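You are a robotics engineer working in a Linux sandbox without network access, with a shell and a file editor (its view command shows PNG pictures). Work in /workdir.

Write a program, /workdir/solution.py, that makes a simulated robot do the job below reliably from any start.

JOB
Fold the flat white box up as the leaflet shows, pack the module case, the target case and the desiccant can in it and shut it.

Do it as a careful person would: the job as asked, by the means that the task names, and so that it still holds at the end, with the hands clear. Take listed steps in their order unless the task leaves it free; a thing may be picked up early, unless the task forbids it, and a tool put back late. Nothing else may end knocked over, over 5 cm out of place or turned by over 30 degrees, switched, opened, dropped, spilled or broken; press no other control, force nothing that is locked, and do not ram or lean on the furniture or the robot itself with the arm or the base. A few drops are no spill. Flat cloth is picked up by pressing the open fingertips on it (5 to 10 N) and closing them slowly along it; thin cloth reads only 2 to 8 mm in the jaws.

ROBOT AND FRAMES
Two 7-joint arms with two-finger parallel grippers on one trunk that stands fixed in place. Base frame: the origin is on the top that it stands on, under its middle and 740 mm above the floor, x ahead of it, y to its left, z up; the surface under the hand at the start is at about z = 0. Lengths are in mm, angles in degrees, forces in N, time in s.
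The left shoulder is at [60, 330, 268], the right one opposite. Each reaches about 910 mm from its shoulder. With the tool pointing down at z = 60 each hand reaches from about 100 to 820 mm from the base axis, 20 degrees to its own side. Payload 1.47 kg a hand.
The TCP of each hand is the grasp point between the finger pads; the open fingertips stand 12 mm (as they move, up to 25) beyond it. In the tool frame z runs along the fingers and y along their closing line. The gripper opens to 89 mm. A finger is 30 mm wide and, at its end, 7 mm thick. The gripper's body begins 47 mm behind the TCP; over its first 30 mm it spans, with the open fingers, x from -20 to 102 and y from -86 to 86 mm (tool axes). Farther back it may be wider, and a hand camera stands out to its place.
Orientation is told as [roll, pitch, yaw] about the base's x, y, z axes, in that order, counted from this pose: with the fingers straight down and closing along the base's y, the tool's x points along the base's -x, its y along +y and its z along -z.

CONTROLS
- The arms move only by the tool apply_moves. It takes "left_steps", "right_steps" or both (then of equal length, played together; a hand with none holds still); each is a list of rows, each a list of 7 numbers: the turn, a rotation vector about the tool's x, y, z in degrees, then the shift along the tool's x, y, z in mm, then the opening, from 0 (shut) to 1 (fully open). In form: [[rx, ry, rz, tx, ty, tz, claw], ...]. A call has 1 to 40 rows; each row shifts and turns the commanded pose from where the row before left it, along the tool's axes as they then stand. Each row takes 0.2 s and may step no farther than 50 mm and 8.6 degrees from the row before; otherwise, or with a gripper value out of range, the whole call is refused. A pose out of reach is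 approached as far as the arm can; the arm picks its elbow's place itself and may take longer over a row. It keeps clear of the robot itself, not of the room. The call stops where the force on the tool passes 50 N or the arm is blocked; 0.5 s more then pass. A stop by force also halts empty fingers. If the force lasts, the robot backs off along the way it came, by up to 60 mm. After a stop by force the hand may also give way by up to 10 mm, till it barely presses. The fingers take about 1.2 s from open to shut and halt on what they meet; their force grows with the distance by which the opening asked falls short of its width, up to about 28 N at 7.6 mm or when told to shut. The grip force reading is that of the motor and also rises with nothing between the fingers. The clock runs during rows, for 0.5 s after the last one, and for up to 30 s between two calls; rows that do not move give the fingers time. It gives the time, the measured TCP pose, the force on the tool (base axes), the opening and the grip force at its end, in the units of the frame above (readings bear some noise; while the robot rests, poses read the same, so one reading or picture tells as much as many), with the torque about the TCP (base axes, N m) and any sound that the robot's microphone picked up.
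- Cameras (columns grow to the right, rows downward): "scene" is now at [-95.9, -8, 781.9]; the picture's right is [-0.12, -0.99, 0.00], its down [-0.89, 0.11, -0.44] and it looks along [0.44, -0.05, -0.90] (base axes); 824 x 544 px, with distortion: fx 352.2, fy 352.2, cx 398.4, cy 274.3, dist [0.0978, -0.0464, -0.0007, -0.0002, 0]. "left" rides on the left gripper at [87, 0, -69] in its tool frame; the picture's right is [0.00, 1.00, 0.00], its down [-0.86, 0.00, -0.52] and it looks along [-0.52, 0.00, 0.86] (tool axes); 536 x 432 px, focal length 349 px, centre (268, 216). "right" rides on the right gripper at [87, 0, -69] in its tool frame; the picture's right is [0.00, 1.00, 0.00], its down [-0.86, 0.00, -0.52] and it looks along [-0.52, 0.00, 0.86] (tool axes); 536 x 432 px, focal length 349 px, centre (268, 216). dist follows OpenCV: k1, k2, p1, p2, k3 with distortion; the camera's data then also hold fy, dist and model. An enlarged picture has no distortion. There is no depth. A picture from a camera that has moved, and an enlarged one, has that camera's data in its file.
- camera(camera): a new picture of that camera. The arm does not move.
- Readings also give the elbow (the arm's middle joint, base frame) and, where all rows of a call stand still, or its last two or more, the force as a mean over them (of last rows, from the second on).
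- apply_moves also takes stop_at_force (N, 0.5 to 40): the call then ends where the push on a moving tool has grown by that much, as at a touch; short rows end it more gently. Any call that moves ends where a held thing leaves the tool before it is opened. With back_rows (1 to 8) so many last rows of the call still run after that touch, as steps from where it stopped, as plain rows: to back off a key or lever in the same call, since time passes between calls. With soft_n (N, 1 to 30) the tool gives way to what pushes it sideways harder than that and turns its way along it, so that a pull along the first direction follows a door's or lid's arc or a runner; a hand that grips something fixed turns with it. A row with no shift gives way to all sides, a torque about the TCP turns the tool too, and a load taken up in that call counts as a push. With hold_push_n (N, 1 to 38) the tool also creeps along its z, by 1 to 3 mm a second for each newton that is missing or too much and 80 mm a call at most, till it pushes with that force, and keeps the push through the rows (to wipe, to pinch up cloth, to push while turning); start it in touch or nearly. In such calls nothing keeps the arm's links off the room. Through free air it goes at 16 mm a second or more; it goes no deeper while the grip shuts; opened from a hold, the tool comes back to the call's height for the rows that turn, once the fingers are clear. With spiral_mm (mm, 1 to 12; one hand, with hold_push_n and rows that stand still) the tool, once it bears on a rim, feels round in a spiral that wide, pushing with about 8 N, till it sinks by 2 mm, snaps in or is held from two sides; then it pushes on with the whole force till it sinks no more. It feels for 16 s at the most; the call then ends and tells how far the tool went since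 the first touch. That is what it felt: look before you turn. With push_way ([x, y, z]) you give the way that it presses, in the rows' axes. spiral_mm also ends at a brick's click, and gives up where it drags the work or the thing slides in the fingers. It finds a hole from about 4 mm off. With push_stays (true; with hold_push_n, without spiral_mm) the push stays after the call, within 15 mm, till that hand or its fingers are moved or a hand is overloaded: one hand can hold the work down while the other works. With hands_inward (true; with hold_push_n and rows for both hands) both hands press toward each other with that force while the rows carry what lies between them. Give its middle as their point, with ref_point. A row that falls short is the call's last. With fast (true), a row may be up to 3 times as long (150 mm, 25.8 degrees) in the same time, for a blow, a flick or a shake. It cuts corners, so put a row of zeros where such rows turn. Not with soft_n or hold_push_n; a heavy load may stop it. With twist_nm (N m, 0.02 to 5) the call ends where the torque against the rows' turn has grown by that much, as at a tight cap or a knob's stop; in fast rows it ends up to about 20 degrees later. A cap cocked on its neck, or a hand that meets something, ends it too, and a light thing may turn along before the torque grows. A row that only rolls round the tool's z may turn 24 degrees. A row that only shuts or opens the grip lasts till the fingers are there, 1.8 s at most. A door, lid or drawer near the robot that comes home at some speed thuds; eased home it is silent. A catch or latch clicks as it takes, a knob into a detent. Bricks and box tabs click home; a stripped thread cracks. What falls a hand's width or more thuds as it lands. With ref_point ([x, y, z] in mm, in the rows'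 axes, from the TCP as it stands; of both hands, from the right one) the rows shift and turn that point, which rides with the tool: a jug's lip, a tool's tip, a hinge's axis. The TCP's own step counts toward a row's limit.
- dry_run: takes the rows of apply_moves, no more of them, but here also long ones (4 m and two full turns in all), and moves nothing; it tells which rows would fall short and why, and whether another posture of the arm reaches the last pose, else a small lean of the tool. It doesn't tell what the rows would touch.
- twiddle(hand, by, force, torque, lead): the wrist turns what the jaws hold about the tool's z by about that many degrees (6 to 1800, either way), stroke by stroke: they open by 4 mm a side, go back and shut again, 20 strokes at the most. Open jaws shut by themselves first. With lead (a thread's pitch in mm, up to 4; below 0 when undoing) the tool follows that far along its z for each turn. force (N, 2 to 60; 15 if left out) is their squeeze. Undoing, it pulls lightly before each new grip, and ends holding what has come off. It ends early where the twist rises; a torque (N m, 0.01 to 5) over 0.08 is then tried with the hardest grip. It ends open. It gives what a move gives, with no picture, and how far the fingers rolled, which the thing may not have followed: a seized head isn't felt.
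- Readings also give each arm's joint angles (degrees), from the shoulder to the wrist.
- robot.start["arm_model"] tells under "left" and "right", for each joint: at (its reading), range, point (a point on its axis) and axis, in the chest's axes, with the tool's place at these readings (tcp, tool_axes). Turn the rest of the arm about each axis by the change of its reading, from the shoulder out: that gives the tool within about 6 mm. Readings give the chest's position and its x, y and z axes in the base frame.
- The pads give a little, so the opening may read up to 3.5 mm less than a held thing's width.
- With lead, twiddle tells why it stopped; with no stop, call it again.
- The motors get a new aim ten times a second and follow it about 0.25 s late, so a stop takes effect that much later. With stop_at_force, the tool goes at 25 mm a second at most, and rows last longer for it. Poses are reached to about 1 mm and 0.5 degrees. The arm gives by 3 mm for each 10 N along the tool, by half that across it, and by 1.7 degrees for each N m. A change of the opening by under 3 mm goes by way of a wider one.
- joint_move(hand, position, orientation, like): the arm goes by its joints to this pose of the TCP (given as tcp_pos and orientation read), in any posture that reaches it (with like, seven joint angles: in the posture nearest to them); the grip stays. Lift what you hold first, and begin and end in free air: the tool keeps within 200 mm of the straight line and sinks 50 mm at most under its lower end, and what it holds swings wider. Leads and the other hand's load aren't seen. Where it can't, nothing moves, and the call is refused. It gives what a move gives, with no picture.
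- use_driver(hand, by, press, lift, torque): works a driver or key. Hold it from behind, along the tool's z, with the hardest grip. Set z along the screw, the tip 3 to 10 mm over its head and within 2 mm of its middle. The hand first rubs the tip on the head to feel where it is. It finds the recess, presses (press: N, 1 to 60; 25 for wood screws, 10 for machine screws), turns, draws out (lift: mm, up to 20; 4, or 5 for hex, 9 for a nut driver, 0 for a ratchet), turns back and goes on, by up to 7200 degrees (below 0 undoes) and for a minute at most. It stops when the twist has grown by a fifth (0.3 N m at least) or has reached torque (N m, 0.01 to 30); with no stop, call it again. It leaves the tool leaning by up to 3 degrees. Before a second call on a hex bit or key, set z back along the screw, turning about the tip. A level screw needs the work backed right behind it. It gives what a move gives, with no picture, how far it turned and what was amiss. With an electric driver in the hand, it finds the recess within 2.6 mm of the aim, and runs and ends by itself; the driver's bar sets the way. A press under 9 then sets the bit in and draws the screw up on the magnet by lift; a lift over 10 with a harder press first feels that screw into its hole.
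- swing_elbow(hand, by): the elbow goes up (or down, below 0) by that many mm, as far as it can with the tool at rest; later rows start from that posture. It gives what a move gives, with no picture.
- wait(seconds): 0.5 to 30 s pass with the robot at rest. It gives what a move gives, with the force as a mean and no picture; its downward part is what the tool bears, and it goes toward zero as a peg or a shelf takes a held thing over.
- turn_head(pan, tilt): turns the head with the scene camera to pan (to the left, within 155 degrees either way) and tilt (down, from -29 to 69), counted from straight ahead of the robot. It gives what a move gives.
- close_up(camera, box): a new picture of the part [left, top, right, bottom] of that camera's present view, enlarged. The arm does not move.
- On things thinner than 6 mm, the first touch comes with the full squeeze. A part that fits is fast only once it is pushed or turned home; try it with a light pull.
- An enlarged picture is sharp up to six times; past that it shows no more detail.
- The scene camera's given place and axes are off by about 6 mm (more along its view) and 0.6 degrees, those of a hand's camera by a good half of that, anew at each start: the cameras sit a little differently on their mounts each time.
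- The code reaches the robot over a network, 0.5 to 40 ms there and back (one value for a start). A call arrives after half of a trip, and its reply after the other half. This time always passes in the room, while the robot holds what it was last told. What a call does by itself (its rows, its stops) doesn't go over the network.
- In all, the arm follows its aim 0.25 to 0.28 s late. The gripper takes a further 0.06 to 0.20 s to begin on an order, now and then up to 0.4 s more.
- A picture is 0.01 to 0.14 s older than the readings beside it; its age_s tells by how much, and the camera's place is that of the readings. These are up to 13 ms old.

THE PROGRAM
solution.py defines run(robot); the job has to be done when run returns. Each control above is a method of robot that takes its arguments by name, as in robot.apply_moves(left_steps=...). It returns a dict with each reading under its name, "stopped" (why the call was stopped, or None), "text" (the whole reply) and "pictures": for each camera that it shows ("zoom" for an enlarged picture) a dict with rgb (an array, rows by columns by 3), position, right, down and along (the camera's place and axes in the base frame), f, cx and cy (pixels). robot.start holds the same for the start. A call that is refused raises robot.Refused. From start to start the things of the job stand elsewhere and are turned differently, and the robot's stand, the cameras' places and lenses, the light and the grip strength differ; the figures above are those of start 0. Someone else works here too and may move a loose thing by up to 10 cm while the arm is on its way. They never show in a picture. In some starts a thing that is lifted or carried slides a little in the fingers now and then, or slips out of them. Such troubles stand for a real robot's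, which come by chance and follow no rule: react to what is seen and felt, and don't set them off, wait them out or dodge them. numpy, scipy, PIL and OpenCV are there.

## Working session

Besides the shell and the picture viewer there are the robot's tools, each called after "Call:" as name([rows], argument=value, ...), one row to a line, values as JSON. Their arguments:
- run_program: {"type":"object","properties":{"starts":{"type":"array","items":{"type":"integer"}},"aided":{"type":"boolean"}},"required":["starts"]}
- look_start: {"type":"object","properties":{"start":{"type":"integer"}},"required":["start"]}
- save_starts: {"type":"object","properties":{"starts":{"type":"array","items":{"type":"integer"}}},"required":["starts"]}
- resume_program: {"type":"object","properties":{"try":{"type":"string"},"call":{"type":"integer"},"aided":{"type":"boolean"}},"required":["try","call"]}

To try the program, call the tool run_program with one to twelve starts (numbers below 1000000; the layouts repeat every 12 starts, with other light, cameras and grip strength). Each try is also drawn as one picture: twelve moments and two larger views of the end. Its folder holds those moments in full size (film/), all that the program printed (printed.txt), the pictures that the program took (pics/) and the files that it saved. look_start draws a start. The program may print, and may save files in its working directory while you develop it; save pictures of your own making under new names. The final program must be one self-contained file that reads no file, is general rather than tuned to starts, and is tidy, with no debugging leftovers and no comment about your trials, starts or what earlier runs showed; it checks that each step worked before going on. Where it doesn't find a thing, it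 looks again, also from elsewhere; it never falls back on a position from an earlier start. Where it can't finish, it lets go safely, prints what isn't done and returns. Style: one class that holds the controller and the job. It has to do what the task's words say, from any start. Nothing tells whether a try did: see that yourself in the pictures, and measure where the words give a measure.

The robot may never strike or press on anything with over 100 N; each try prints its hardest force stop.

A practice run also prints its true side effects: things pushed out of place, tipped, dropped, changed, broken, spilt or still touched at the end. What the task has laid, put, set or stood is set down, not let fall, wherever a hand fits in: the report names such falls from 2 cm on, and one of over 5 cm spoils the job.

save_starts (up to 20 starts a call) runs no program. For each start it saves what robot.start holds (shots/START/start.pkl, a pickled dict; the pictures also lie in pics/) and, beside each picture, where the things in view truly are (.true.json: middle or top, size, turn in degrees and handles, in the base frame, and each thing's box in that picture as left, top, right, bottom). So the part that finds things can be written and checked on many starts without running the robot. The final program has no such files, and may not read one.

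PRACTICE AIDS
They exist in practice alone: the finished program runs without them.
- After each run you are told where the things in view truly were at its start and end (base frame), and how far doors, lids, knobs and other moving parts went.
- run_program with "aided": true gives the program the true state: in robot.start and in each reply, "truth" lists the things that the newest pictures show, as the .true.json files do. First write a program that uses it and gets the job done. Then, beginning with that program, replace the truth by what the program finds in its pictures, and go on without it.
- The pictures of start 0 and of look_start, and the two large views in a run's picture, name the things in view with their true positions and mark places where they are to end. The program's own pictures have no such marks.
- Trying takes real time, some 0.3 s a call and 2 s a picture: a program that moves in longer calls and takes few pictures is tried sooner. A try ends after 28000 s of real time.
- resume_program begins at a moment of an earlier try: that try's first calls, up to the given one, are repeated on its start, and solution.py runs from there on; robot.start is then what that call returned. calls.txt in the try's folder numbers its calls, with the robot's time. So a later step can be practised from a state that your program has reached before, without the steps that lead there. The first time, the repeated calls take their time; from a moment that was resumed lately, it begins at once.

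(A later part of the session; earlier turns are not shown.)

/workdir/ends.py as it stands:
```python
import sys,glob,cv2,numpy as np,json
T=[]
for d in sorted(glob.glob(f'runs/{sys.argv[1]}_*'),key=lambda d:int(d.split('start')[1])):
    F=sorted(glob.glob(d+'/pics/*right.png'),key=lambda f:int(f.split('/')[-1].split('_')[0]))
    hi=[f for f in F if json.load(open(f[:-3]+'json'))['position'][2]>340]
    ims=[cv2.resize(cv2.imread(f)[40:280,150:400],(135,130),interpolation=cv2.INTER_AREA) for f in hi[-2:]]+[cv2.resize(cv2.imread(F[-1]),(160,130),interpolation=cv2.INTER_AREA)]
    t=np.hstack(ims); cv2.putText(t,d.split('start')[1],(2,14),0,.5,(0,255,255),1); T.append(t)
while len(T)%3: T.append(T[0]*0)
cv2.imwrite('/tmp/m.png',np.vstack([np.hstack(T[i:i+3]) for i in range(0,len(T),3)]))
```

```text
truly, at the start (base frame, mm): flat white box middle [177.0, 50.0, 2.0], turned 47.0 degrees; module case middle [452.0, -343.0, 10.0], turned 175.0 degrees; flat white box inside top [176.0, 51.0, 3.0], turned 47.0 degrees; target case middle [250.0, -393.0, 11.0], turned 74.0 degrees; desiccant can middle [585.0, -246.0, 14.0], turned 151.0 degrees; leaflet middle [510.0, 189.0, 133.0], turned -91.0 degrees; flat white box right front ear middle [324.0, 57.0, 2.0], turned to 0.0 degrees (shut 90.0, open 0.0); hex key middle [499.0, -152.0, 1.0], turned -78.0 degrees; flat white box inner wall middle [284.0, -51.0, 2.0], turned to 0.0 degrees (shut 90.0, open 0.0); flat white box wall top middle [267.0, -35.0, 2.0], turned to 0.0 degrees (shut 90.0, open 0.0); flat white box front wall middle [251.0, -19.0, 2.0], turned to -0.0 degrees (shut 90.0, open 0.0); hex key middle [259.0, -212.0, 2.0], turned -104.0 degrees; flat white box right side middle [250.0, 127.0, 2.0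], turned to 0.0 degrees (shut 90.0, open 0.0); flat white box left front ear middle [179.0, -97.0, 2.0], turned to 0.0 degrees (shut 90.0, open 0.0)
truly, at the end (base frame, mm): flat white box middle [253.0, -1.0, 2.0], turned 0.0 degrees; flat white box inside top [253.0, 1.0, 3.0], turned 0.0 degrees; target case middle [292.0, -16.0, 14.0], turned 90.0 degrees; desiccant can middle [292.0, 48.0, 17.0], turned -149.0 degrees; hex key middle [259.0, -212.0, 2.0], turned -104.0 degrees; flat white box wall top middle [253.0, -79.0, 41.0], turned to 85.2 degrees (shut 90.0, open 0.0); flat white box front wall middle [253.0, -83.0, 21.0], turned to 89.2 degrees (shut 90.0, open 0.0); flat white box inner wall middle [253.0, -75.0, 22.0], turned to 93.7 degrees (shut 90.0, open 0.0); flat white box lid flap middle [253.0, -71.0, 25.0], turned to 86.1 degrees (shut 90.0, open 0.0); leaflet middle [510.0, 189.0, 133.0], turned -91.0 degrees; hex key middle [499.0, -152.0, 1.0], turned -78.0 degrees; flat white box right side middle [340.0, -1.0, 21.0], turned to 88.9 degrees (shut 90.0, open 0.0); flat white box right lid wing middle [333.0, 3.0, 26.0], turned to 100.3 degrees (shut 90.0, open 0.0); flat white box lid middle [253.0, 6.0, 41.0], turned to 93.1 degrees (shut 90.0, open 0.0); flat white box right back ear middle [318.0, 77.0, 21.0], turned to 89.4 degrees (shut 90.0, open 0.0); flat white box back wall middle [254.0, 82.0, 21.0], turned to 86.8 degrees (shut 90.0, open 0.0)
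truly, parts that move: flat white box right front ear turns from 90 (shut) to 0 (open) degrees: 0 at the start, -5.3 to 142.2 on the way, 89.5 at the end; flat white box inner wall turns from 90 (shut) to 0 (open) degrees: 0 at the start, -3.4 to 109 on the way, 93.7 at the end; flat white box wall top turns from 90 (shut) to 0 (open) degrees: 0 at the start, 0 to 127.1 on the way, 85.2 at the end; flat white box front wall turns from 90 (shut) to 0 (open) degrees: -0 at the start, -0.1 to 93.4 on the way, 89.2 at the end; flat white box right side turns from 90 (shut) to 0 (open) degrees: 0 at the start, 0 to 136.8 on the way, 88.9 at the end; flat white box left front ear turns from 90 (shut) to 0 (open) degrees: 0 at the start, -5.7 to 146.3 on the way, 89.5 at the end; flat white box right back ear turns from 90 (shut) to 0 (open) degrees: 0 at the start, -5.3 to 142.8 on the way, 89.4 at the end; flat white box right lid wing turns from 90 (shut) to 0 (open) degrees: 0 at the start, -0.2 to 172 on the way, 100.3 at the end
The box is folded, packed and shut.

start 106: the program ran to its end; ended at 1209 s after 760 calls; force stops 0; side effects: none; picture: runs/075_start106/film.png
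truly, at the start (base frame, mm): flat white box middle [214.0, 250.0, 2.0], turned 180.0 degrees; module case middle [420.0, -354.0, 10.0], turned -120.0 degrees; flat white box inside top [214.0, 249.0, 3.0], turned 180.0 degrees; target case middle [187.0, -192.0, 11.0], turned 80.0 degrees; desiccant can middle [361.0, 78.0, 14.0], turned 161.0 degrees; leaflet middle [505.0, 130.0, 133.0], turned -93.0 degrees; flat white box left side middle [320.0, 250.0, 2.0], turned to 0.0 degrees (shut 90.0, open 0.0); flat white box left back ear middle [319.0, 149.0, 2.0], turned to 0.0 degrees (shut 90.0, open 0.0); flat white box left front ear middle [321.0, 352.0, 2.0], turned to 0.0 degrees (shut 90.0, open 0.0); hex key middle [499.0, -152.0, 1.0], turned -78.0 degrees; flat white box left lid wing middle [309.0, 50.0, 2.0], turned to 0.0 degrees (shut 90.0, open 0.0); flat white box back wall middle [213.0, 149.0, 2.0], turned to -0.0 degrees (shut 90.0, open 0.0); hex key middle [259.0, -212.0, 2.0], turned -104.0 degrees; flat white box lid flap middle [212.0, -38.0, 2.0], turned to 0.0 degrees (shut 90.0, open 0.0); flat white box front wall middle [215.0, 352.0, 2.0], turned to -0.0 degrees (shut 90.0, open 0.0); flat white box wall top middle [215.0, 375.0, 2.0], turned to 0.0 degrees (shut 90.0, open 0.0)
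truly, at the end (base frame, mm): flat white box middle [254.0, 0.0, 2.0], turned 0.0 degrees; flat white box inside top [254.0, 2.0, 3.0], turned 0.0 degrees; target case middle [290.0, -16.0, 14.0], turned 90.0 degrees; desiccant can middle [290.0, 49.0, 17.0], turned 131.0 degrees; hex key middle [259.0, -212.0, 2.0], turned -104.0 degrees; flat white box wall top middle [254.0, -78.0, 41.0], turned to 84.0 degrees (shut 90.0, open 0.0); flat white box right front ear middle [317.0, -78.0, 21.0], turned to 89.5 degrees (shut 90.0, open 0.0); flat white box front wall middle [254.0, -82.0, 21.0], turned to 89.2 degrees (shut 90.0, open 0.0); flat white box inner wall middle [254.0, -75.0, 22.0], turned to 94.9 degrees (shut 90.0, open 0.0); flat white box lid flap middle [254.0, -70.0, 26.0], turned to 86.2 degrees (shut 90.0, open 0.0); hex key middle [499.0, -152.0, 1.0], turned -78.0 degrees; flat white box right side middle [341.0, 0.0, 21.0], turned to 88.9 degrees (shut 90.0, open 0.0); flat white box right lid wing middle [333.0, 5.0, 26.0], turned to 100.0 degrees (shut 90.0, open 0.0); flat white box lid middle [254.0, 7.0, 41.0], turned to 93.0 degrees (shut 90.0, open 0.0); leaflet middle [505.0, 130.0, 133.0], turned -93.0 degrees; flat white box right back ear middle [318.0, 79.0, 21.0], turned to 89.4 degrees (shut 90.0, open 0.0)
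truly, parts that move: flat white box left side turns from 90 (shut) to 0 (open) degrees: 0 at the start, 0 to 135.7 on the way, 88.9 at the end; flat white box left back ear turns from 90 (shut) to 0 (open) degrees: 0 at the start, -2.9 to 143.7 on the way, 89.4 at the end; flat white box left front ear turns from 90 (shut) to 0 (open) degrees: 0 at the start, -2.9 to 145.5 on the way, 89.5 at the end; flat white box left lid wing turns from 90 (shut) to 0 (open) degrees: 0 at the start, 0 to 172 on the way, 102 at the end; flat white box back wall turns from 90 (shut) to 0 (open) degrees: -0 at the start, -2.4 to 90.6 on the way, 86.8 at the end; flat white box lid flap turns from 90 (shut) to 0 (open) degrees: 0 at the start, -0.6 to 106.8 on the way, 86.2 at the end; flat white box front wall turns from 90 (shut) to 0 (open) degrees: -0 at the start, -0 to 93.6 on the way, 89.2 at the end; flat white box wall top turns from 90 (shut) to 0 (open) degrees: 0 at the start, 0 to 126.7 on the way, 84 at the end
The box is folded, packed and shut.

start 107: the program ran to its end; ended at 1140 s after 743 calls; force stops 0; side effects: none; picture: runs/075_start107/film.png
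truly, at the start (base frame, mm): flat white box middle [194.0, 20.0, 2.0], turned 36.0 degrees; module case middle [460.0, -548.0, 10.0], turned 173.0 degrees; flat white box inside top [193.0, 21.0, 3.0], turned 36.0 degrees; desiccant can middle [473.0, -305.0, 15.0], turned 104.0 degrees; leaflet middle [495.0, -37.0, 133.0], turned -83.0 degrees; flat white box right front ear middle [340.0, 0.0, 2.0], turned to 0.0 degrees (shut 90.0, open 0.0); flat white box right side middle [280.0, 83.0, 2.0], turned to 0.0 degrees (shut 90.0, open 0.0); flat white box inner wall middle [281.0, -98.0, 2.0], turned to 0.0 degrees (shut 90.0, open 0.0); flat white box wall top middle [268.0, -80.0, 2.0], turned to 0.0 degrees (shut 90.0, open 0.0); flat white box front wall middle [255.0, -62.0, 2.0], turned to -0.0 degrees (shut 90.0, open 0.0); hex key middle [259.0, -412.0, 2.0], turned -104.0 degrees; hex key middle [499.0, -352.0, 1.0], turned -78.0 degrees; flat white box right back ear middle [220.0, 164.0, 2.0], turned to 0.0 degrees (shut 90.0, open 0.0); flat white box left front ear middle [170.0, -125.0, 2.0], turned to 0.0 degrees (shut 90.0, open 0.0)
truly, at the end (base frame, mm): flat white box middle [254.0, -1.0, 2.0], turned 0.0 degrees; flat white box inside top [254.0, 1.0, 3.0], turned 0.0 degrees; target case middle [292.0, -17.0, 14.0], turned 90.0 degrees; desiccant can middle [291.0, 44.0, 17.0], turned 147.0 degrees; flat white box wall top middle [254.0, -79.0, 41.0], turned to 84.4 degrees (shut 90.0, open 0.0); flat white box front wall middle [254.0, -82.0, 21.0], turned to 89.2 degrees (shut 90.0, open 0.0); flat white box inner wall middle [254.0, -75.0, 22.0], turned to 94.5 degrees (shut 90.0, open 0.0); flat white box lid flap middle [254.0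, -71.0, 26.0], turned to 88.4 degrees (shut 90.0, open 0.0); leaflet middle [495.0, -37.0, 133.0], turned -83.0 degrees; flat white box right lid wing middle [333.0, 3.0, 26.0], turned to 102.5 degrees (shut 90.0, open 0.0); flat white box right side middle [341.0, -1.0, 21.0], turned to 88.8 degrees (shut 90.0, open 0.0); flat white box lid middle [254.0, 5.0, 41.0], turned to 91.3 degrees (shut 90.0, open 0.0); hex key middle [259.0, -412.0, 2.0], turned -104.0 degrees; flat white box right back ear middle [318.0, 78.0, 21.0], turned to 89.4 degrees (shut 90.0, open 0.0); flat white box back wall middle [254.0, 82.0, 21.0], turned to 88.6 degrees (shut 90.0, open 0.0); flat white box left lid wing middle [174.0, 3.0, 26.0], turned to 100.5 degrees (shut 90.0, open 0.0)
truly, parts that move: flat white box right front ear turns from 90 (shut) to 0 (open) degrees: 0 at the start, -6.7 to 143.3 on the way, 89.5 at the end; flat white box right side turns from 90 (shut) to 0 (open) degrees: 0 at the start, 0 to 137.5 on the way, 88.8 at the end; flat white box inner wall turns from 90 (shut) to 0 (open) degrees: 0 at the start, -1.7 to 108.6 on the way, 94.5 at the end; flat white box wall top turns from 90 (shut) to 0 (open) degrees: 0 at the start, 0 to 126.5 on the way, 84.4 at the end; flat white box front wall turns from 90 (shut) to 0 (open) degrees: -0 at the start, -0.1 to 93.7 on the way, 89.2 at the end; flat white box right back ear turns from 90 (shut) to 0 (open) degrees: 0 at the start, -6.7 to 144.2 on the way, 89.4 at the end; flat white box left front ear turns from 90 (shut) to 0 (open) degrees: 0 at the start, -2.1 to 145.8 on the way, 89.5 at the end; flat white box right lid wing turns from 90 (shut) to 0 (open) degrees: 0 at the start, 0 to 172 on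 the way, 102.5 at the end
Beginning a step anew because the target case is not between the fingers.
The box is folded, packed and shut.
```

```bash
cd /workdir && cmp solution.py final_v3.py && echo same && python3 ends.py 075; ls runs | tail -15; wc solution.py
```

```text
same
074_start93
074_start94
074_start95
075_start100
075_start101
075_start102
075_start103
075_start104
075_start105
075_start106
075_start107
075_start96
075_start97
075_start98
075_start99
 1483  9065 75506 solution.py
```

View /tmp/m.png

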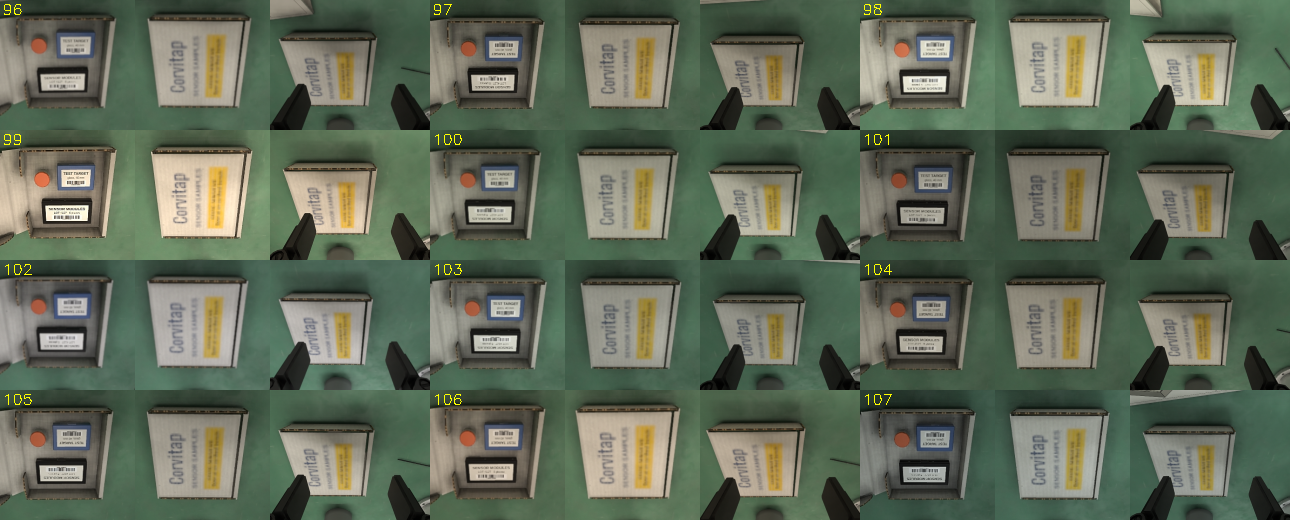

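```bash
cd /workdir && ls runs/075_start96; cat runs/075_start96/printed.txt; echo ----; cat runs/075_start107/printed.txt; cat cs.py; cat ends.py
```

```text
calls.txt
film
film.png
pics
printed.txt
solution.py
Beginning a step anew because the right hand was held up: stopped in row 7 (right hand): the held thing left the tool; the commanded pose is now the measured one.
The box is folded, packed and shut.
----
Beginning a step anew because the target case is not between the fingers.
The box is folded, packed and shut.
import sys
d,r=sys.argv[1:3]; lo,hi=map(int,r.split('-'))
L=[l.split() for l in open(f'{d}/calls.txt') if l[0].isdigit()]
print(' '.join(f"{L[i][0]}:{L[i][3][:2]}{float(L[i][1])-float(L[i-1][1]):.1f}" for i in range(lo-1,min(hi,len(L)))))
import sys,glob,cv2,numpy as np,json
T=[]
for d in sorted(glob.glob(f'runs/{sys.argv[1]}_*'),key=lambda d:int(d.split('start')[1])):
    F=sorted(glob.glob(d+'/pics/*right.png'),key=lambda f:int(f.split('/')[-1].split('_')[0]))
    hi=[f for f in F if json.load(open(f[:-3]+'json'))['position'][2]>340]
    ims=[cv2.resize(cv2.imread(f)[40:280,150:400],(135,130),interpolation=cv2.INTER_AREA) for f in hi[-2:]]+[cv2.resize(cv2.imread(F[-1]),(160,130),interpolation=cv2.INTER_AREA)]
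    t=np.hstack(ims); cv2.putText(t,d.split('start')[1],(2,14),0,.5,(0,255,255),1); T.append(t)
while len(T)%3: T.append(T[0]*0)
cv2.imwrite('/tmp/m.png',np.vstack([np.hstack(T[i:i+3]) for i in range(0,len(T),3)]))
```

```bash
cd /workdir && ls runs/075_start96/pics | grep png | tr '\n' ' '; echo; ls runs/075_start97/pics | grep png | tr '\n' ' '; echo; ls runs/075_start107/pics | grep png | tr '\n' ' '; echo; cat mont.py; head -5 runs/075_start96/calls.txt; tail -3 runs/075_start96/calls.txt; grep -n "left the tool\|stopped" runs/075_start96/calls.txt | head
```

```text
000_left.png 000_right.png 000_scene.png 009_right.png 015_right.png 020_right.png 026_right.png 033_right.png 043_right.png 052_right.png 057_right.png 064_right.png 081_right.png 092_right.png 136_right.png 145_right.png 163_right.png 171_right.png 188_right.png 198_left.png 203_left.png 207_left.png 212_left.png 224_left.png 225_right.png 233_left.png 234_right.png 270_right.png 274_left.png 275_right.png 281_left.png 282_right.png 301_left.png 310_left.png 311_right.png 318_left.png 319_right.png 339_right.png 378_left.png 379_right.png 404_left.png 405_right.png 414_left.png 415_right.png 431_right.png 435_left.png 436_right.png 449_right.png 453_left.png 454_right.png 464_left.png 465_right.png 509_right.png 514_left.png 515_right.png 522_left.png 523_right.png 568_right.png 572_left.png 573_right.png 582_left.png 583_right.png 604_left.png 605_right.png 614_right.png 624_right.png 639_right.png 642_right.png 648_right.png 654_right.png 660_right.png 674_left.png 675_right.png 676_right.png 688_right.png 694_right.png 705_left.png 706_right.png 707_right.png 722_right.png 727_right.png 739_left.png 740_right.png 741_right.png 757_right.png 761_right.png 767_left.png 768_right.png 820_right.png 824_right.png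 
000_left.png 000_right.png 000_scene.png 009_right.png 015_right.png 020_right.png 025_right.png 032_right.png 042_right.png 051_right.png 055_right.png 062_right.png 081_right.png 093_right.png 134_right.png 140_right.png 159_right.png 171_left.png 176_left.png 180_left.png 184_left.png 202_left.png 203_right.png 212_left.png 213_right.png 243_right.png 247_left.png 248_right.png 255_left.png 256_right.png 272_left.png 284_left.png 293_left.png 294_right.png 299_left.png 300_right.png 320_right.png 363_left.png 364_right.png 389_left.png 390_right.png 401_left.png 402_right.png 417_right.png 422_left.png 423_right.png 435_right.png 440_left.png 441_right.png 449_left.png 450_right.png 491_right.png 495_left.png 496_right.png 505_left.png 506_right.png 545_right.png 549_left.png 550_right.png 558_left.png 559_right.png 580_left.png 581_right.png 590_right.png 597_right.png 611_left.png 612_right.png 613_right.png 626_right.png 631_right.png 643_left.png 644_right.png 645_right.png 660_right.png 668_right.png 684_left.png 685_right.png 686_right.png 701_right.png 705_right.png 711_left.png 712_right.png 763_right.png 767_right.png 
000_left.png 000_right.png 000_scene.png 009_right.png 015_right.png 020_right.png 026_right.png 033_right.png 042_right.png 052_right.png 056_right.png 063_right.png 075_right.png 085_right.png 123_right.png 129_right.png 145_right.png 154_left.png 159_left.png 162_left.png 167_left.png 186_left.png 187_right.png 196_left.png 197_right.png 230_right.png 234_left.png 235_right.png 243_left.png 244_right.png 263_left.png 270_left.png 271_right.png 277_left.png 278_right.png 299_right.png 341_left.png 342_right.png 366_left.png 367_right.png 377_left.png 378_right.png 394_right.png 398_left.png 399_right.png 412_right.png 416_left.png 417_right.png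 425_left.png 426_right.png 473_right.png 477_left.png 478_right.png 487_left.png 488_right.png 527_right.png 531_left.png 532_right.png 542_left.png 543_right.png 564_left.png 565_right.png 574_right.png 585_right.png 601_left.png 602_right.png 603_right.png 618_right.png 625_right.png 641_right.png 644_right.png 651_right.png 656_right.png 660_right.png 671_left.png 672_right.png 673_right.png 688_right.png 698_right.png 715_left.png 716_right.png 717_right.png 732_right.png 736_right.png 742_left.png 743_right.png 794_right.png 798_right.png 
import sys,cv2,numpy as np,glob,os
# usage: mont.py out cols scale files...
os.path.exists(sys.argv[1]) and os.remove(sys.argv[1])
out=sys.argv[1];cols=int(sys.argv[2]);sc=float(sys.argv[3]);fs=sys.argv[4:]
ims=[]
for f in fs:
    im=cv2.imread(f); im=cv2.resize(im,None,fx=sc,fy=sc,interpolation=cv2.INTER_AREA)
    cv2.putText(im,os.path.basename(f)[:-4],(3,14),0,0.5,(0,255,255),1); ims.append(im)
H=max(i.shape[0] for i in ims);W=max(i.shape[1] for i in ims)
rows=(len(ims)+cols-1)//cols
g=np.zeros((rows*H,cols*W,3),np.uint8)
for k,im in enumerate(ims): g[k//cols*H:k//cols*H+im.shape[0],k%cols*W:k%cols*W+im.shape[1]]=im
cv2.imwrite(out,g)
1 1.3 s apply_moves
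2 5.6 s joint_move
3 6.9 s apply_moves
4 10.8 s joint_move
5 13.0 s apply_moves
767 1229.4 s apply_moves
768 1230.4 s apply_moves
769 1231.5 s joint_move
```

```bash
cd /workdir && sed -n 1,520p solution.py
```

```text
"""Folds the flat white box as its leaflet shows, packs the two cases and the desiccant can in it and shuts it.

The hand cameras find everything against the green mat. One hand holds the card down while the other bends each
crease well past its angle, as folded card springs back. Lengths are in mm, angles in degrees and forces in N.
"""
import re
from contextlib import suppress
from itertools import product

import cv2
import numpy as np
from scipy import ndimage
from scipy.optimize import least_squares
from scipy.spatial.distance import cdist
from scipy.spatial.transform import Rotation

HANDS = ("left", "right")
TRIES = 3
ATTEMPTS = 5
FELL_SHORT = "the arm fell short"
DOWN = np.diag([-1.0, 1.0, -1.0])
UP = np.array([0.0, 0.0, 1.0])
OPEN = 89.0
WRIST = 247.0
TWIST = {"left": 24.0, "right": 0.0}
WHITE = np.array([1.02, 1.0, 0.91])
MAST = np.array([(45, 0, 70)] + [(0, 0, z) for z in range(0, 600, 25)])

# The fingers (mm)
PLATE = 6.1
BAR = 12.7
BAR_START = 8.0
HALF_FINGER = 15.5

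# The blank (mm); a runs across it and b from its front to its lid, both from the middle of the floor
CARD = 3.2
SIDE = 86.6
END = 81.6
WALL = 39.1
EAR = 78.3
WING = 82.5
LID = 152.8
LID_TOP = 222.2
LID_PLANE = 87.0
RIM = WALL + CARD / 2
FRONT_EDGE = [(0, -164), (30, -164), (30, -167), (65, -167), (65, -164), (81, -164), (83.5, -127.8)]
SIDE_EDGE = [(89.6, -128.2), (113.5, -128.2), (123.7, -108), (123.7, -78.3), (125.7, -78.3), (125.7, 78.3),
             (123.7, 78.3), (123.7, 104), (113.5, 124), (90, 124)]
LID_EDGE = [(90, 128.6), (95.3, 132.4), (101, 139), (106.7, 147.7), (113.3, 160.5), (113.3, 254.5), (83.7, 266),
            (82.5, 273.4), (77.5, 273.4), (66, 303.8), (0, 303.8)]
TRAY_EDGE = [(0, -84), (88.8, -84), (88.8, 78)]

# The ways of a fingertip that lifts a side and the inner wall: (out from the crease, up, push on the edge)
SIDE_LIFT = [(39.1, 2.5, 19), (38.1, 8.5, 19), (35.1, 17, 19), (30.8, 23.5, 18), (23, 28, 17), (13.7, 34, 16),
             (3.4, 37, 15)]
ROLL_LIFT = [(43, 1.5, 14), (42, 11, 14), (40, 19, 13), (37.5, 25, 12), (31, 32.5, 9.5), (23.3, 37, 8), (14.5, 39.5, 7)]
ROLL_PUSH = [(47, 2), (44, 7), (39, 13), (31, 17), (22, 13), (14, 6.5), (6, 7), (0, 8.5), (-8, 10.5)]

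# The things to pack: their size, the size of their label or lid, and their place (a, b) in the box (mm)
CAN = "desiccant can"
THINGS = {"module case": dict(size=(104, 52, 20), face=(89.5, 37.5), home=(-38, 5)),
          "target case": dict(size=(70, 48, 22), face=(57, 34.5), home=(36, -16)),
          CAN: dict(size=(29, 29, 26), face=(29, 27.5), home=(36, 45))}
OVER_THINGS = 44.0
OVER_RIM = 62.0

# Places (mm)
WORK = (245.0, 15.0)
LID_SHIFT = (12.0, -85.0)
PACKING = (255.0, 0.0)
ASIDE = (350.0, 370.0, 340.0)
PARK = {"left": ((320.0, 330.0, 180.0), 245), "right": ((320.0, -220.0, 180.0), 110)}
SURVEY = [(370, 150, 340, 180, -8), (370, -110, 340, 180, -8), (400, -380, 340, 180, -8), (480, -160, 340, 180, -22),
          (480, -440, 340, 180, -22), (330, -540, 340, 180, 0), (400, -250, 340, 270, 0), (400, -450, 340, 90, 0)]
CELL = 2.0
TABLE = np.dstack(np.meshgrid(np.arange(-200, 700, CELL), np.arange(-800, 600, CELL), indexing="ij"))


class Failure(Exception):
    """A step did not work and could not be put right."""


def vec(*values):
    return np.array(values, float)


def turn(axis, degrees):
    return Rotation.from_euler(axis, degrees, degrees=True).as_matrix()


def unit(degrees):
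    return vec(np.cos(np.radians(degrees)), np.sin(np.radians(degrees)))


def heading(v):
    return np.degrees(np.arctan2(v[1], v[0]))


def tip_length(width):
    """How far the fingertips stand beyond the TCP at this opening."""
    return np.sqrt(55.0 ** 2 - (width / 2 - 9.0) ** 2) - 29.8


def tool(yaw, lean_a=0.0, lean_b=0.0):
    """Axes of a tool that points down, its wrist leaning toward +a and +b by these angles."""
    return turn("y", lean_a) @ turn("x", -lean_b) @ turn("z", yaw) @ DOWN


def raised(points, z):
    """Points of the table's plane, lifted to this height."""
    return np.concatenate([points, np.broadcast_to(z, points.shape[:-1])[..., None]], axis=-1)


def placed(points, pose):
    """Points of a thing's own plane, for the thing at this (x, y, yaw)."""
    return np.asarray(points) @ turn("z", pose[2])[:2, :2].T + pose[:2]


def along_edges(*edges):
    """Points and outward normals along these (corners, side), where side -1 mirrors the corners."""
    points, normals = [], []
    for corners, side in edges:
        for start, end in zip(np.array(corners), np.array(corners[1:])):
            length = np.linalg.norm(end - start)
            way = (end - start) / length
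            for step in np.arange(3, length - 2.9, 3):
                points.append((start + step * way) * (side, 1))
                normals.append((side * way[1], -way[0]))
    return np.array(points), np.array(normals)


def both(corners):
    return (corners, 1), (corners, -1)


def cells(points):
    """The indices of the table's cells under these points."""
    index = np.clip(np.rint((points - TABLE[0, 0]) / CELL), 0, np.array(TABLE.shape[:2]) - 1).astype(int)
    return index[..., 0], index[..., 1]


def distance_to(taken):
    """For each cell of the table, how far the nearest taken one is; below zero inside of them."""
    return CELL * (ndimage.distance_transform_edt(~taken) - ndimage.distance_transform_edt(taken))


def covered(corners):
    """The cells of the table under this polygon."""
    polygon = np.int32(np.column_stack(cells(corners)[::-1]))
    return cv2.fillPoly(np.zeros(TABLE.shape[:2], np.uint8), [polygon], 1) > 0


def rectangle(length, width):
    return np.array([(1, 1), (-1, 1), (-1, -1), (1, -1)]) * (length / 2, width / 2)


def rim(length, width):
    corners = rectangle(length, width)
    return np.linspace(corners, np.roll(corners, 1, axis=0), 8).reshape(-1, 2)


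class BoxPacker:
    def __init__(self, robot):
        self.robot = robot
        self.state = robot.start
        self.models = robot.start["arm_model"]
        self.chest = vec(*robot.start["chest position"])
        self.bias = {h: np.zeros(3) for h in HANDS}
        self.mount = {h: np.zeros(6) for h in HANDS}
        self.whites = {h: [] for h in HANDS}
        self.aim = {h: self.pose(h) + (min(OPEN, self.state[h + "_width"]),) for h in HANDS}
        self.holder = self.strain = self.load = None
        self.box = None
        self.untouched_sides, self.low_sides, self.flat_wings = {1, -1}, {1, -1}, {1, -1}
        self.flat_front = True
        self.tray = False
        self.things, self.placed = {}, set()
        self.wall = np.inf
        self.work = self.taken = self.leaflet = None

    # ---------------------------------------------------------------- motion

    def call(self, name, **args):
        reply = getattr(self.robot, name)(**args)
        if "left_tcp_pos" in reply:
            self.state = reply
        return reply

    def pose(self, hand):
        return self.bias[hand] + self.state[hand + "_tcp_pos"], turn("xyz", self.state[hand + "_orientation"]) @ DOWN

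    def force(self, hand):
        return vec(*self.state[hand + "_force"])

    def move_both(self, paths, step=25.0, angle=8.0, laden=False, **options):
        """Leads each hand through its waypoints (place, axes, opening), in step with the other."""
        tracks = {h: [self.aim[h]] for h in paths}
        for goals in zip(*paths.values()):
            starts = [tracks[h][-1] for h in paths]
            turns = [Rotation.from_matrix(s[1].T @ g[1]).as_rotvec() for s, g in zip(starts, goals)]
            count = max(max(np.linalg.norm(g[0] - s[0]) / step, np.degrees(np.linalg.norm(t)) / angle)
                        for s, g, t in zip(starts, goals, turns))
            count = max(1, int(np.ceil(count - 1e-6)))
            for hand, s, g, t in zip(paths, starts, goals, turns):
                tracks[hand] += [(s[0] + k * (g[0] - s[0]), s[1] @ Rotation.from_rotvec(k * t).as_matrix(),
                                  s[2] + k * (g[2] - s[2])) for k in np.arange(1, count + 1) / count]
        for first in range(0, len(next(iter(tracks.values()))) - 1, 40):
            parts = {h: track[first:first + 41] for h, track in tracks.items()}
            rows = {h + "_steps": [self.row(a, b) for a, b in zip(part, part[1:])] for h, part in parts.items()}
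            reply = self.call("apply_moves", **rows, **options)
            self.aim.update({h: part[-1] for h, part in parts.items()})
            if reply["stopped"] or "as far as the arm can" in reply["text"]:
                self.settle(*paths)
                stop = re.search(r"row (\d+).*left the tool", reply["stopped"] or "")
                if stop and not laden:
                    if self.holder not in (None, *paths):
                        self.press(self.holder, *self.strain)
                    rest = {h: track[first + int(stop[1]):] for h, track in tracks.items()}
                    return self.move_both(rest, step, angle, **options)
                return reply["stopped"] or FELL_SHORT
        return None

    def settle(self, *hands):
        """Takes the measured pose as the one that the next rows start from."""
        self.aim.update({h: self.pose(h) + self.aim[h][2:] for h in hands})

    @staticmethod
    def row(start, goal):
        spin = Rotation.from_matrix(start[1].T @ goal[1]).as_rotvec(degrees=True)
        return [float(x) for x in (*spin, *(start[1].T @ (goal[0] - start[0])), np.clip(goal[2] / OPEN, 0, 1))]

    def move(self, hand, *waypoints, loosely=False, **options):
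        stopped = self.move_both({hand: waypoints}, **options)
        if stopped and not (loosely and stopped == FELL_SHORT):
            raise Failure(f"the {hand} hand was held up: {stopped}")

    def feel(self, hand, waypoint, force=2.0, step=1.0):
        """Moves toward the waypoint till the hand touches something, and tells whether it did."""
        return bool(self.move_both({hand: [waypoint]}, step, stop_at_force=force))

    def grip(self, hand, width):
        return self.move(hand, self.aim[hand][:2] + (width,))

    def shifted(self, hand, shift):
        place, axes, width = self.aim[hand]
        return place + shift, axes, width

    def shoulder(self, hand):
        return self.chest + self.models[hand]["point"][0]

    def chain(self, hand, joints):
        """The TCP, the tool's axes, and a point and the axis of each joint, at these joint angles."""
        model = self.models[hand]
        spin, shift, points, axes = np.eye(3), self.chest, [], []
        for point, axis, angle in zip(np.array(model["point"]), np.array(model["axis"]), joints - vec(*model["at"])):
            points.append(spin @ point + shift)
            axes.append(spin @ axis)
            step = Rotation.from_rotvec(axis * angle, degrees=True).as_matrix()
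            shift, spin = shift + spin @ (point - step @ point), spin @ step
        return spin @ model["tcp"] + shift, spin @ np.transpose(model["tool_axes"]), np.array(points), np.array(axes)

    def posture(self, hand, place, axes):
        """Joint angles that give this pose with the elbow upright."""
        sign, twist = np.sign(self.models[hand]["axis"][0][2]), TWIST[hand]
        wrist = place - WRIST * axes[:, 2] - self.shoulder(hand)
        joints = vec(sign * heading(wrist) - twist, -10, twist, 120, 0, 70, 0)
        joints[6] = sign * heading(self.chain(hand, joints)[1].T @ axes[:, 0])
        for _ in range(40):
            tcp, now, points, hinges = self.chain(hand, joints)
            error = np.r_[place - tcp, 300 * Rotation.from_matrix(axes @ now.T).as_rotvec()]
            jacobian = np.vstack([np.cross(hinges, tcp - points).T, 300 * hinges.T])
            jacobian[:, 2] = 0
            step = np.degrees(jacobian.T @ np.linalg.solve(jacobian @ jacobian.T + 100 * np.eye(6), error))
            joints += step * 20 / max(20, np.abs(step).max())
            if np.abs(step).max() < 0.1:
                break
        joints[6] = (joints[6] + 180) % 360 - 180
        return joints

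    def body(self, hand, waypoint):
        """The elbow, and points along the middle of the arm, the hand and its camera, at this waypoint."""
        place, axes, _ = waypoint
        joints = self.chain(hand, self.posture(hand, place, axes))[2]
        spine = [joints[0] * (1, 1, 0), *joints[[0, 3, 5]],
                 *place + np.array([(0, 0, -WRIST), (0, 0, -65), (60, 0, -65)]) @ axes.T]
        return joints[3], np.linspace(spine[:-1], spine[1:], 12).reshape(-1, 3)

    def jump(self, hand, place, axes):
        """Goes by the joints to a pose in free air, ending with the elbow upright."""
        angles = Rotation.from_matrix(axes @ DOWN).as_euler("xyz", degrees=True)
        self.call("joint_move", hand=hand, position=place.tolist(), orientation=angles.tolist(),
                  like=self.posture(hand, place, axes).tolist())
        self.settle(hand)
        if np.linalg.norm(self.aim[hand][0] - place) > 10:
            raise Failure(f"the {hand} arm could not be brought round")

    def raise_elbow(self, hand):
        """Brings the elbow back up where the moves have twisted the upper arm."""
        joints = vec(*self.state[hand + "_joint angles"])
        if abs(joints[2] - TWIST[hand]) > 20 and abs(joints[2]) > 12:
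            goal = self.posture(hand, *self.pose(hand))
            now, wanted = (self.chain(hand, each)[2][3, 2] for each in (joints, goal))
            with suppress(self.robot.Refused):
                self.call("swing_elbow", hand=hand, by=float(wanted - now + 20 * (joints[2] * goal[2] <= 0)))
            self.settle(hand)

    def bearing(self, hand, waypoint):
        """A waypoint's yaw, lean and opening, the yaw counted so that the wrist's stop is never crossed."""
        place, axes, width = waypoint
        lean = Rotation.align_vectors([axes[:, 2]], [-UP])[0]
        stop = heading(place - WRIST * axes[:, 2] - self.shoulder(hand))
        yaw = stop + (heading(-lean.inv().apply(axes[:, 0])) - stop) % 360
        return vec(yaw, *lean.as_rotvec(degrees=True) @ tool(yaw), width)

    def route(self, hand, goal, height):
        """Waypoints that lead straight to above the goal, no lower than this, and keep off the arm's own base."""
        base, ends = self.shoulder(hand)[:2], (self.aim[hand], goal)
        start, end = (vec(*(w[0][:2] - base), max(w[0][2], height), *self.bearing(hand, w)) for w in ends)
        count = int(max(np.linalg.norm((end - start)[:3]) / 34, np.linalg.norm((end - start)[3:7]) / 7.5)) + 2
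        bulge = abs(heading(end) - heading(start)) * np.sin(np.linspace(0, np.pi, count))
        radii = np.minimum(np.linspace(np.hypot(*start[:2]), np.hypot(*end[:2]), count) + bulge / 2, 300)
        return [(vec(*(base + p[:2] * max(1, radius / np.hypot(*p[:2]))), p[2]),
                 tool(p[3]) @ Rotation.from_rotvec(p[4:7], degrees=True).as_matrix(), p[7])
                for p, radius in zip(np.linspace(start, end, count), radii)]

    def off_wall(self, waypoint):
        """How far the hand keeps from the wall behind the table at this waypoint."""
        place, axes, width = waypoint
        half = max(55, 42 + width / 2)
        corners = np.array([(102, 25, -62), (20, half, -50), (-20, half, -50), (-55, 30, -100)])
        return self.wall - place[0] - (np.vstack([corners, corners * (1, -1, 1)]) @ axes[0]).max()

    def travel(self, hand, goal, height=95.0, **options):
        """Goes to the goal through free air in legs, as the errors of relative steps add up."""
        route = [(w[0] + (min(0, self.off_wall(w)), 0, 0), *w[1:]) for w in self.route(hand, goal, height)]
        legs = len(route) // 7 + 1
        for k in range(legs):
            leg = route[k * len(route) // legs:(k + 1) * len(route) // legs]
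            self.move(hand, *leg, loosely=True, step=37, **options)
            self.settle(hand)
            self.raise_elbow(hand)
        self.move(hand, route[-1], goal, **options)

    def park(self, hand, height=130.0):
        """Brings the hand, open, to where it waits with its camera on the work place."""
        place, yaw = PARK[hand]
        if np.linalg.norm(self.aim[hand][0] - place) > 5:
            self.travel(hand, (vec(*place), tool(yaw), OPEN), height)
            if abs(self.state[hand + "_joint angles"][2] - TWIST[hand]) > 10:
                with suppress(self.robot.Refused):
                    self.jump(hand, vec(*place), tool(yaw))

    def give_way(self):
        """Lifts the left hand clear of all that the right one may have to reach."""
        if self.aim["left"][0][2] < 320:
            self.park("left")
            self.travel("left", (vec(*ASIDE), tool(PARK["left"][1]), 0.0))

    # ---------------------------------------------------------------- seeing

    def balanced(self, hand, rgb):
        """Takes the camera's colour cast out of a picture, judging it by the palest parts of all its pictures."""
        pale = rgb.min(2)
        white = np.median(rgb[pale >= np.percentile(pale, 98)], axis=0)
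        self.whites[hand].append(white / white[1])
        return rgb * np.float32(WHITE / np.median(self.whites[hand], axis=0))

    def snapshot(self, hand):
        """A picture from the hand's camera; "green" is above zero on the mat, "cut" on the card's brown edges."""
        picture = self.call("camera", camera=hand)["pictures"][hand]
        rgb = self.balanced(hand, cv2.GaussianBlur(np.float32(picture["rgb"]), (0, 0), 0.7) + 4)
        r, g, b = cv2.split(rgb)
        green = np.minimum.reduce([np.log(g * g / (r * b)) - 0.3, 2 * np.log(g / np.maximum(r, b)) - 0.16, g / 42 - 1])
        level = np.median(g[green > 0]) if (green > 0).mean() > 0.02 else 0.7 * np.median(g)
        cut = cv2.morphologyEx(np.log(r / b), cv2.MORPH_TOPHAT, np.ones((11, 11)))
        return dict(hand=hand, rgb=rgb, green=green, cut=cut, light=rgb.min(2) / level, orange=(r > 1.45 * g) & (g > b),
                    axes=np.column_stack([picture[key] for key in ("right", "down", "along")]),
                    eye=vec(*picture["position"]), f=picture["f"], centre=vec(picture["cx"], picture["cy"]) - 0.5)

    def look_from(self, x, y, z, yaw=180, lean=0, hand="right"):
        self.travel(hand, (vec(x, y, z), tool(yaw, lean), OPEN))
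        return self.snapshot(hand)

    def camera(self, view):
        mount = self.mount[view["hand"]]
        return (view["eye"] + self.bias[view["hand"]] + view["axes"] @ mount[:3],
                view["axes"] @ Rotation.from_rotvec(mount[3:], degrees=True).as_matrix())

    def project(self, view, points):
        eye, axes = self.camera(view)
        local = (points - eye) @ axes
        return view["centre"] + view["f"] * local[..., :2] / np.maximum(local[..., 2:], 1)

    def cast(self, view, pixels, z):
        """Where the rays through these pixels meet the level z."""
        eye, axes = self.camera(view)
        rays = raised((pixels - view["centre"]) / view["f"], 1) @ axes.T
        return eye[:2] + rays[:, :2] * ((z - eye[2]) / np.minimum(rays[:, 2], -0.01))[:, None]

    def sample(self, view, layer, points):
        """What a layer of the view holds at these points of the room; zero outside the picture."""
        pixels = np.array(self.project(view, points), np.float32, ndmin=3)
        return cv2.remap(view[layer], pixels, None, cv2.INTER_LINEAR).squeeze()

    def outline(self):
        """Points, normals and the height of those edges of the box that stand out against the mat by now."""
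        if self.tray:
            return *along_edges(*both(TRAY_EDGE)), RIM
        edges = [*both(LID_EDGE), *both(FRONT_EDGE) * self.flat_front, *[(SIDE_EDGE, s) for s in self.untouched_sides]]
        return *along_edges(*edges), CARD

    def search_box(self, views):
        """Fits the outline where it has most card inside it and most mat outside, trying it either way round."""
        points, normals, z = self.outline()
        table = raised(TABLE[::2, ::2], z)
        mat = np.any([self.sample(view, "green", table) > 0 for view in views], axis=0)
        light = np.max([self.sample(view, "light", table) for view in views], axis=0)
        card = (light > (0.2 if self.tray else 0.9)) & ~mat

        def best_place(yaw):
            kernel = np.zeros((171, 171), np.float32)
            for out in (-20, -16, -12, -8, -4, 4, 8, 12, 16, 20):
                index = np.rint(placed(points + out * normals, (0, 0, yaw)) / (2 * CELL)).astype(int) + 85
                np.add.at(kernel, tuple(index.T), -np.sign(out))
            score = cv2.filter2D(np.float32(card) - mat, -1, kernel, borderType=cv2.BORDER_CONSTANT)
            return score.max(), *table.reshape(-1, 3)[score.argmax(), :2], yaw

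        ranges = [range(-60, 61, 4)] if self.tray else [range(-88, 92, 4), range(92, 272, 4)]
        fits = [self.fit_box(views, vec(*max(map(best_place, yaws))[1:])) for yaws in ranges]
        return max(fits, key=lambda fit: fit[1])

    def edge_pixels(self, view, pose, reach):
        """Which of the outline's points the view shows within this reach, at which pixels, and how high they lie.

        Of a wall that faces the camera it is the foot that stands out against the mat."""
        points, normals, z = self.outline()
        eye = (view["eye"][:2] - pose[:2]) @ turn("z", pose[2])[:2, :2]
        z = np.where(((eye - points) * normals).sum(1) > 0, CARD, z)
        steps = np.linspace(-reach, reach, 41)
        across = raised(placed(points[:, None] + steps[:, None] * normals[:, None], pose), z[:, None])
        card = 2 - np.tanh(8 * self.sample(view, "green", across)) if self.tray else self.sample(view, "light", across)
        inside, outside = (self.sample(view, "green", raised(placed(points + out * normals, pose), z)) > 0
                           for out in (-reach, reach + 3))
        seen = outside & ~inside & (card[:, 0] > 1.25 * card[:, -1])
        drop = card[:, :-2] - card[:, 2:]
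        weights = np.maximum(drop - 0.6 * drop.max(1, keepdims=True), 1e-9)
        out = (weights @ steps[1:-1] / weights.sum(1))[:, None]
        return seen, self.project(view, raised(placed(points + out * normals, pose), z))[seen], z[seen]

    def fit_box(self, views, pose, calibrate=False):
        """Fits the outline to the views, and with it the camera's seat on the hand if asked to.

        Gives the pose and the share of the outline that was seen to agree with it."""
        points, normals, _ = self.outline()
        hand = views[0]["hand"]

        def gaps(values):
            if calibrate:
                self.mount[hand] = values[3:].copy()
            corners, ways = placed(points, values[:3]), placed(normals, (0, 0, values[2]))
            return np.concatenate([((self.cast(view, pixels, z) - corners[seen]) * ways[seen]).sum(1)
                                   for view, (seen, pixels, z) in zip(views, found)]
                                  + [(values[:3] - pose) / 100, self.mount[hand] / (4, 4, 4, 0.4, 0.4, 0.4)])

        values = np.r_[pose, self.mount[hand] if calibrate else ()]
        for reach in (14, 8, 5, 4):
            found = [self.edge_pixels(view, values[:3], reach) for view in views]
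            values = least_squares(gaps, values, loss="soft_l1", f_scale=reach / 10).x
        seen = np.concatenate([np.flatnonzero(each[0]) for each in found])
        return values[:3], len(set(seen[np.abs(gaps(values)[:len(seen)]) < 2])) / len(points)

    def above_box(self, ahead, aside):
        """A place for a look, so far from the middle of the box, that is clear of the mast and the leaflet."""
        return np.clip(placed((0, 0 if self.tray else 60), self.box) + (ahead, aside), (230, -130), (330, 160))

    def locate(self):
        """Finds the box anew, from above where it last was or else from elsewhere, and gives that view."""
        if self.box[1] > 60:
            self.give_way()
        for elsewhere in SURVEY[:3]:
            spot = self.above_box(55, 0)
            views = [self.look_from(*spot, 300)]
            pose, share = self.search_box(views)
            if share < 0.55:
                self.give_way()
                pose, share = self.search_box(views + [self.look_from(*elsewhere)])
            if share > 0.4:
                self.box = pose
                if np.linalg.norm(self.above_box(55, 0) - spot) < 30:
                    return views[0]
            self.give_way()
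        raise Failure("the box was not found")

    def calibrate(self, hand, views):
        """Finds how the hand's camera sits from these and more views of the blank, and gives the blank's pose."""
        for ahead, aside, yaw in ((20, 60, 270), (55, 40, 180), (55, -90, 180), (20, -70, 100)):
            views.append(self.look_from(*self.above_box(ahead, aside), 210, yaw, hand=hand))
        pose, share = self.fit_box(views, self.box, calibrate=True)
        if share < 0.5 or np.abs(self.mount[hand]).max() > 20:
            self.mount[hand] = np.zeros(6)
            raise Failure(f"the {hand} camera's views of the blank do not agree")
        return pose

    def check_in_place(self):
        """Makes sure that no camera sees the mat where the box is meant to be."""
        points, normals, z = self.outline()
        inside = raised(placed(points - 5 * normals, self.box), z)
        for hand in HANDS:
            if self.mount[hand].any() and (self.sample(self.snapshot(hand), "green", inside) > 0).sum() > 8:
                raise Failure("the box has shifted")

    def shows_mat(self, view, start, end):
        """Whether the view has the mat behind this line of the box's frame."""
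        points = np.linspace(start, end, 15) @ self.axes.T + (*self.box[:2], 0)
        return np.mean(self.sample(view, "green", points) > 0) > 0.6

    def spot(self, view, name, floor=0.0):
        """The (x, y, yaw) of the thing, if the view shows all of its label or lid."""
        height, face = floor + THINGS[name]["size"][2], THINGS[name]["face"]
        r, _, b = cv2.split(view["rgb"])
```

```bash
cd /workdir && P=runs/075_start96/pics; python3 mont.py /tmp/a.png 4 0.6 $P/614_right.png $P/624_right.png $P/639_right.png $P/642_right.png $P/648_right.png $P/654_right.png $P/660_right.png $P/676_right.png; P=runs/075_start107/pics; python3 mont.py /tmp/b.png 4 0.6 $P/603_right.png $P/618_right.png $P/625_right.png $P/641_right.png $P/644_right.png $P/651_right.png $P/656_right.png $P/660_right.png; python3 cs.py runs/075_start96 560-610
```

```text
560:ap2.5 561:ap1.6 562:sw1.0 563:ap2.4 564:ap1.1 565:sw0.9 566:ap1.3 567:sw0.9 568:ap1.2 569:ca0.0 570:ap1.0 571:ap3.0 572:ap1.8 573:ap2.6 574:ap1.7 575:ap1.8 576:ap1.7 577:ap1.0 578:ap1.0 579:ap1.3 580:ap1.7 581:ap2.0 582:ap0.9 583:ca0.1 584:ap1.2 585:ap1.0 586:ca0.0 587:ap2.6 588:ap2.1 589:ap2.4 590:ap0.9 591:ap1.2 592:ca0.0 593:ap2.0 594:ap2.0 595:ap1.6 596:sw1.0 597:ap1.0 598:ca0.0 599:ap1.8 600:ap1.4 601:ap2.3 602:ap1.4 603:ap1.2 604:ca0.0 605:ap1.0 606:ap3.0 607:ap1.9 608:ap1.5 609:ap1.0 610:ap1.4
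```

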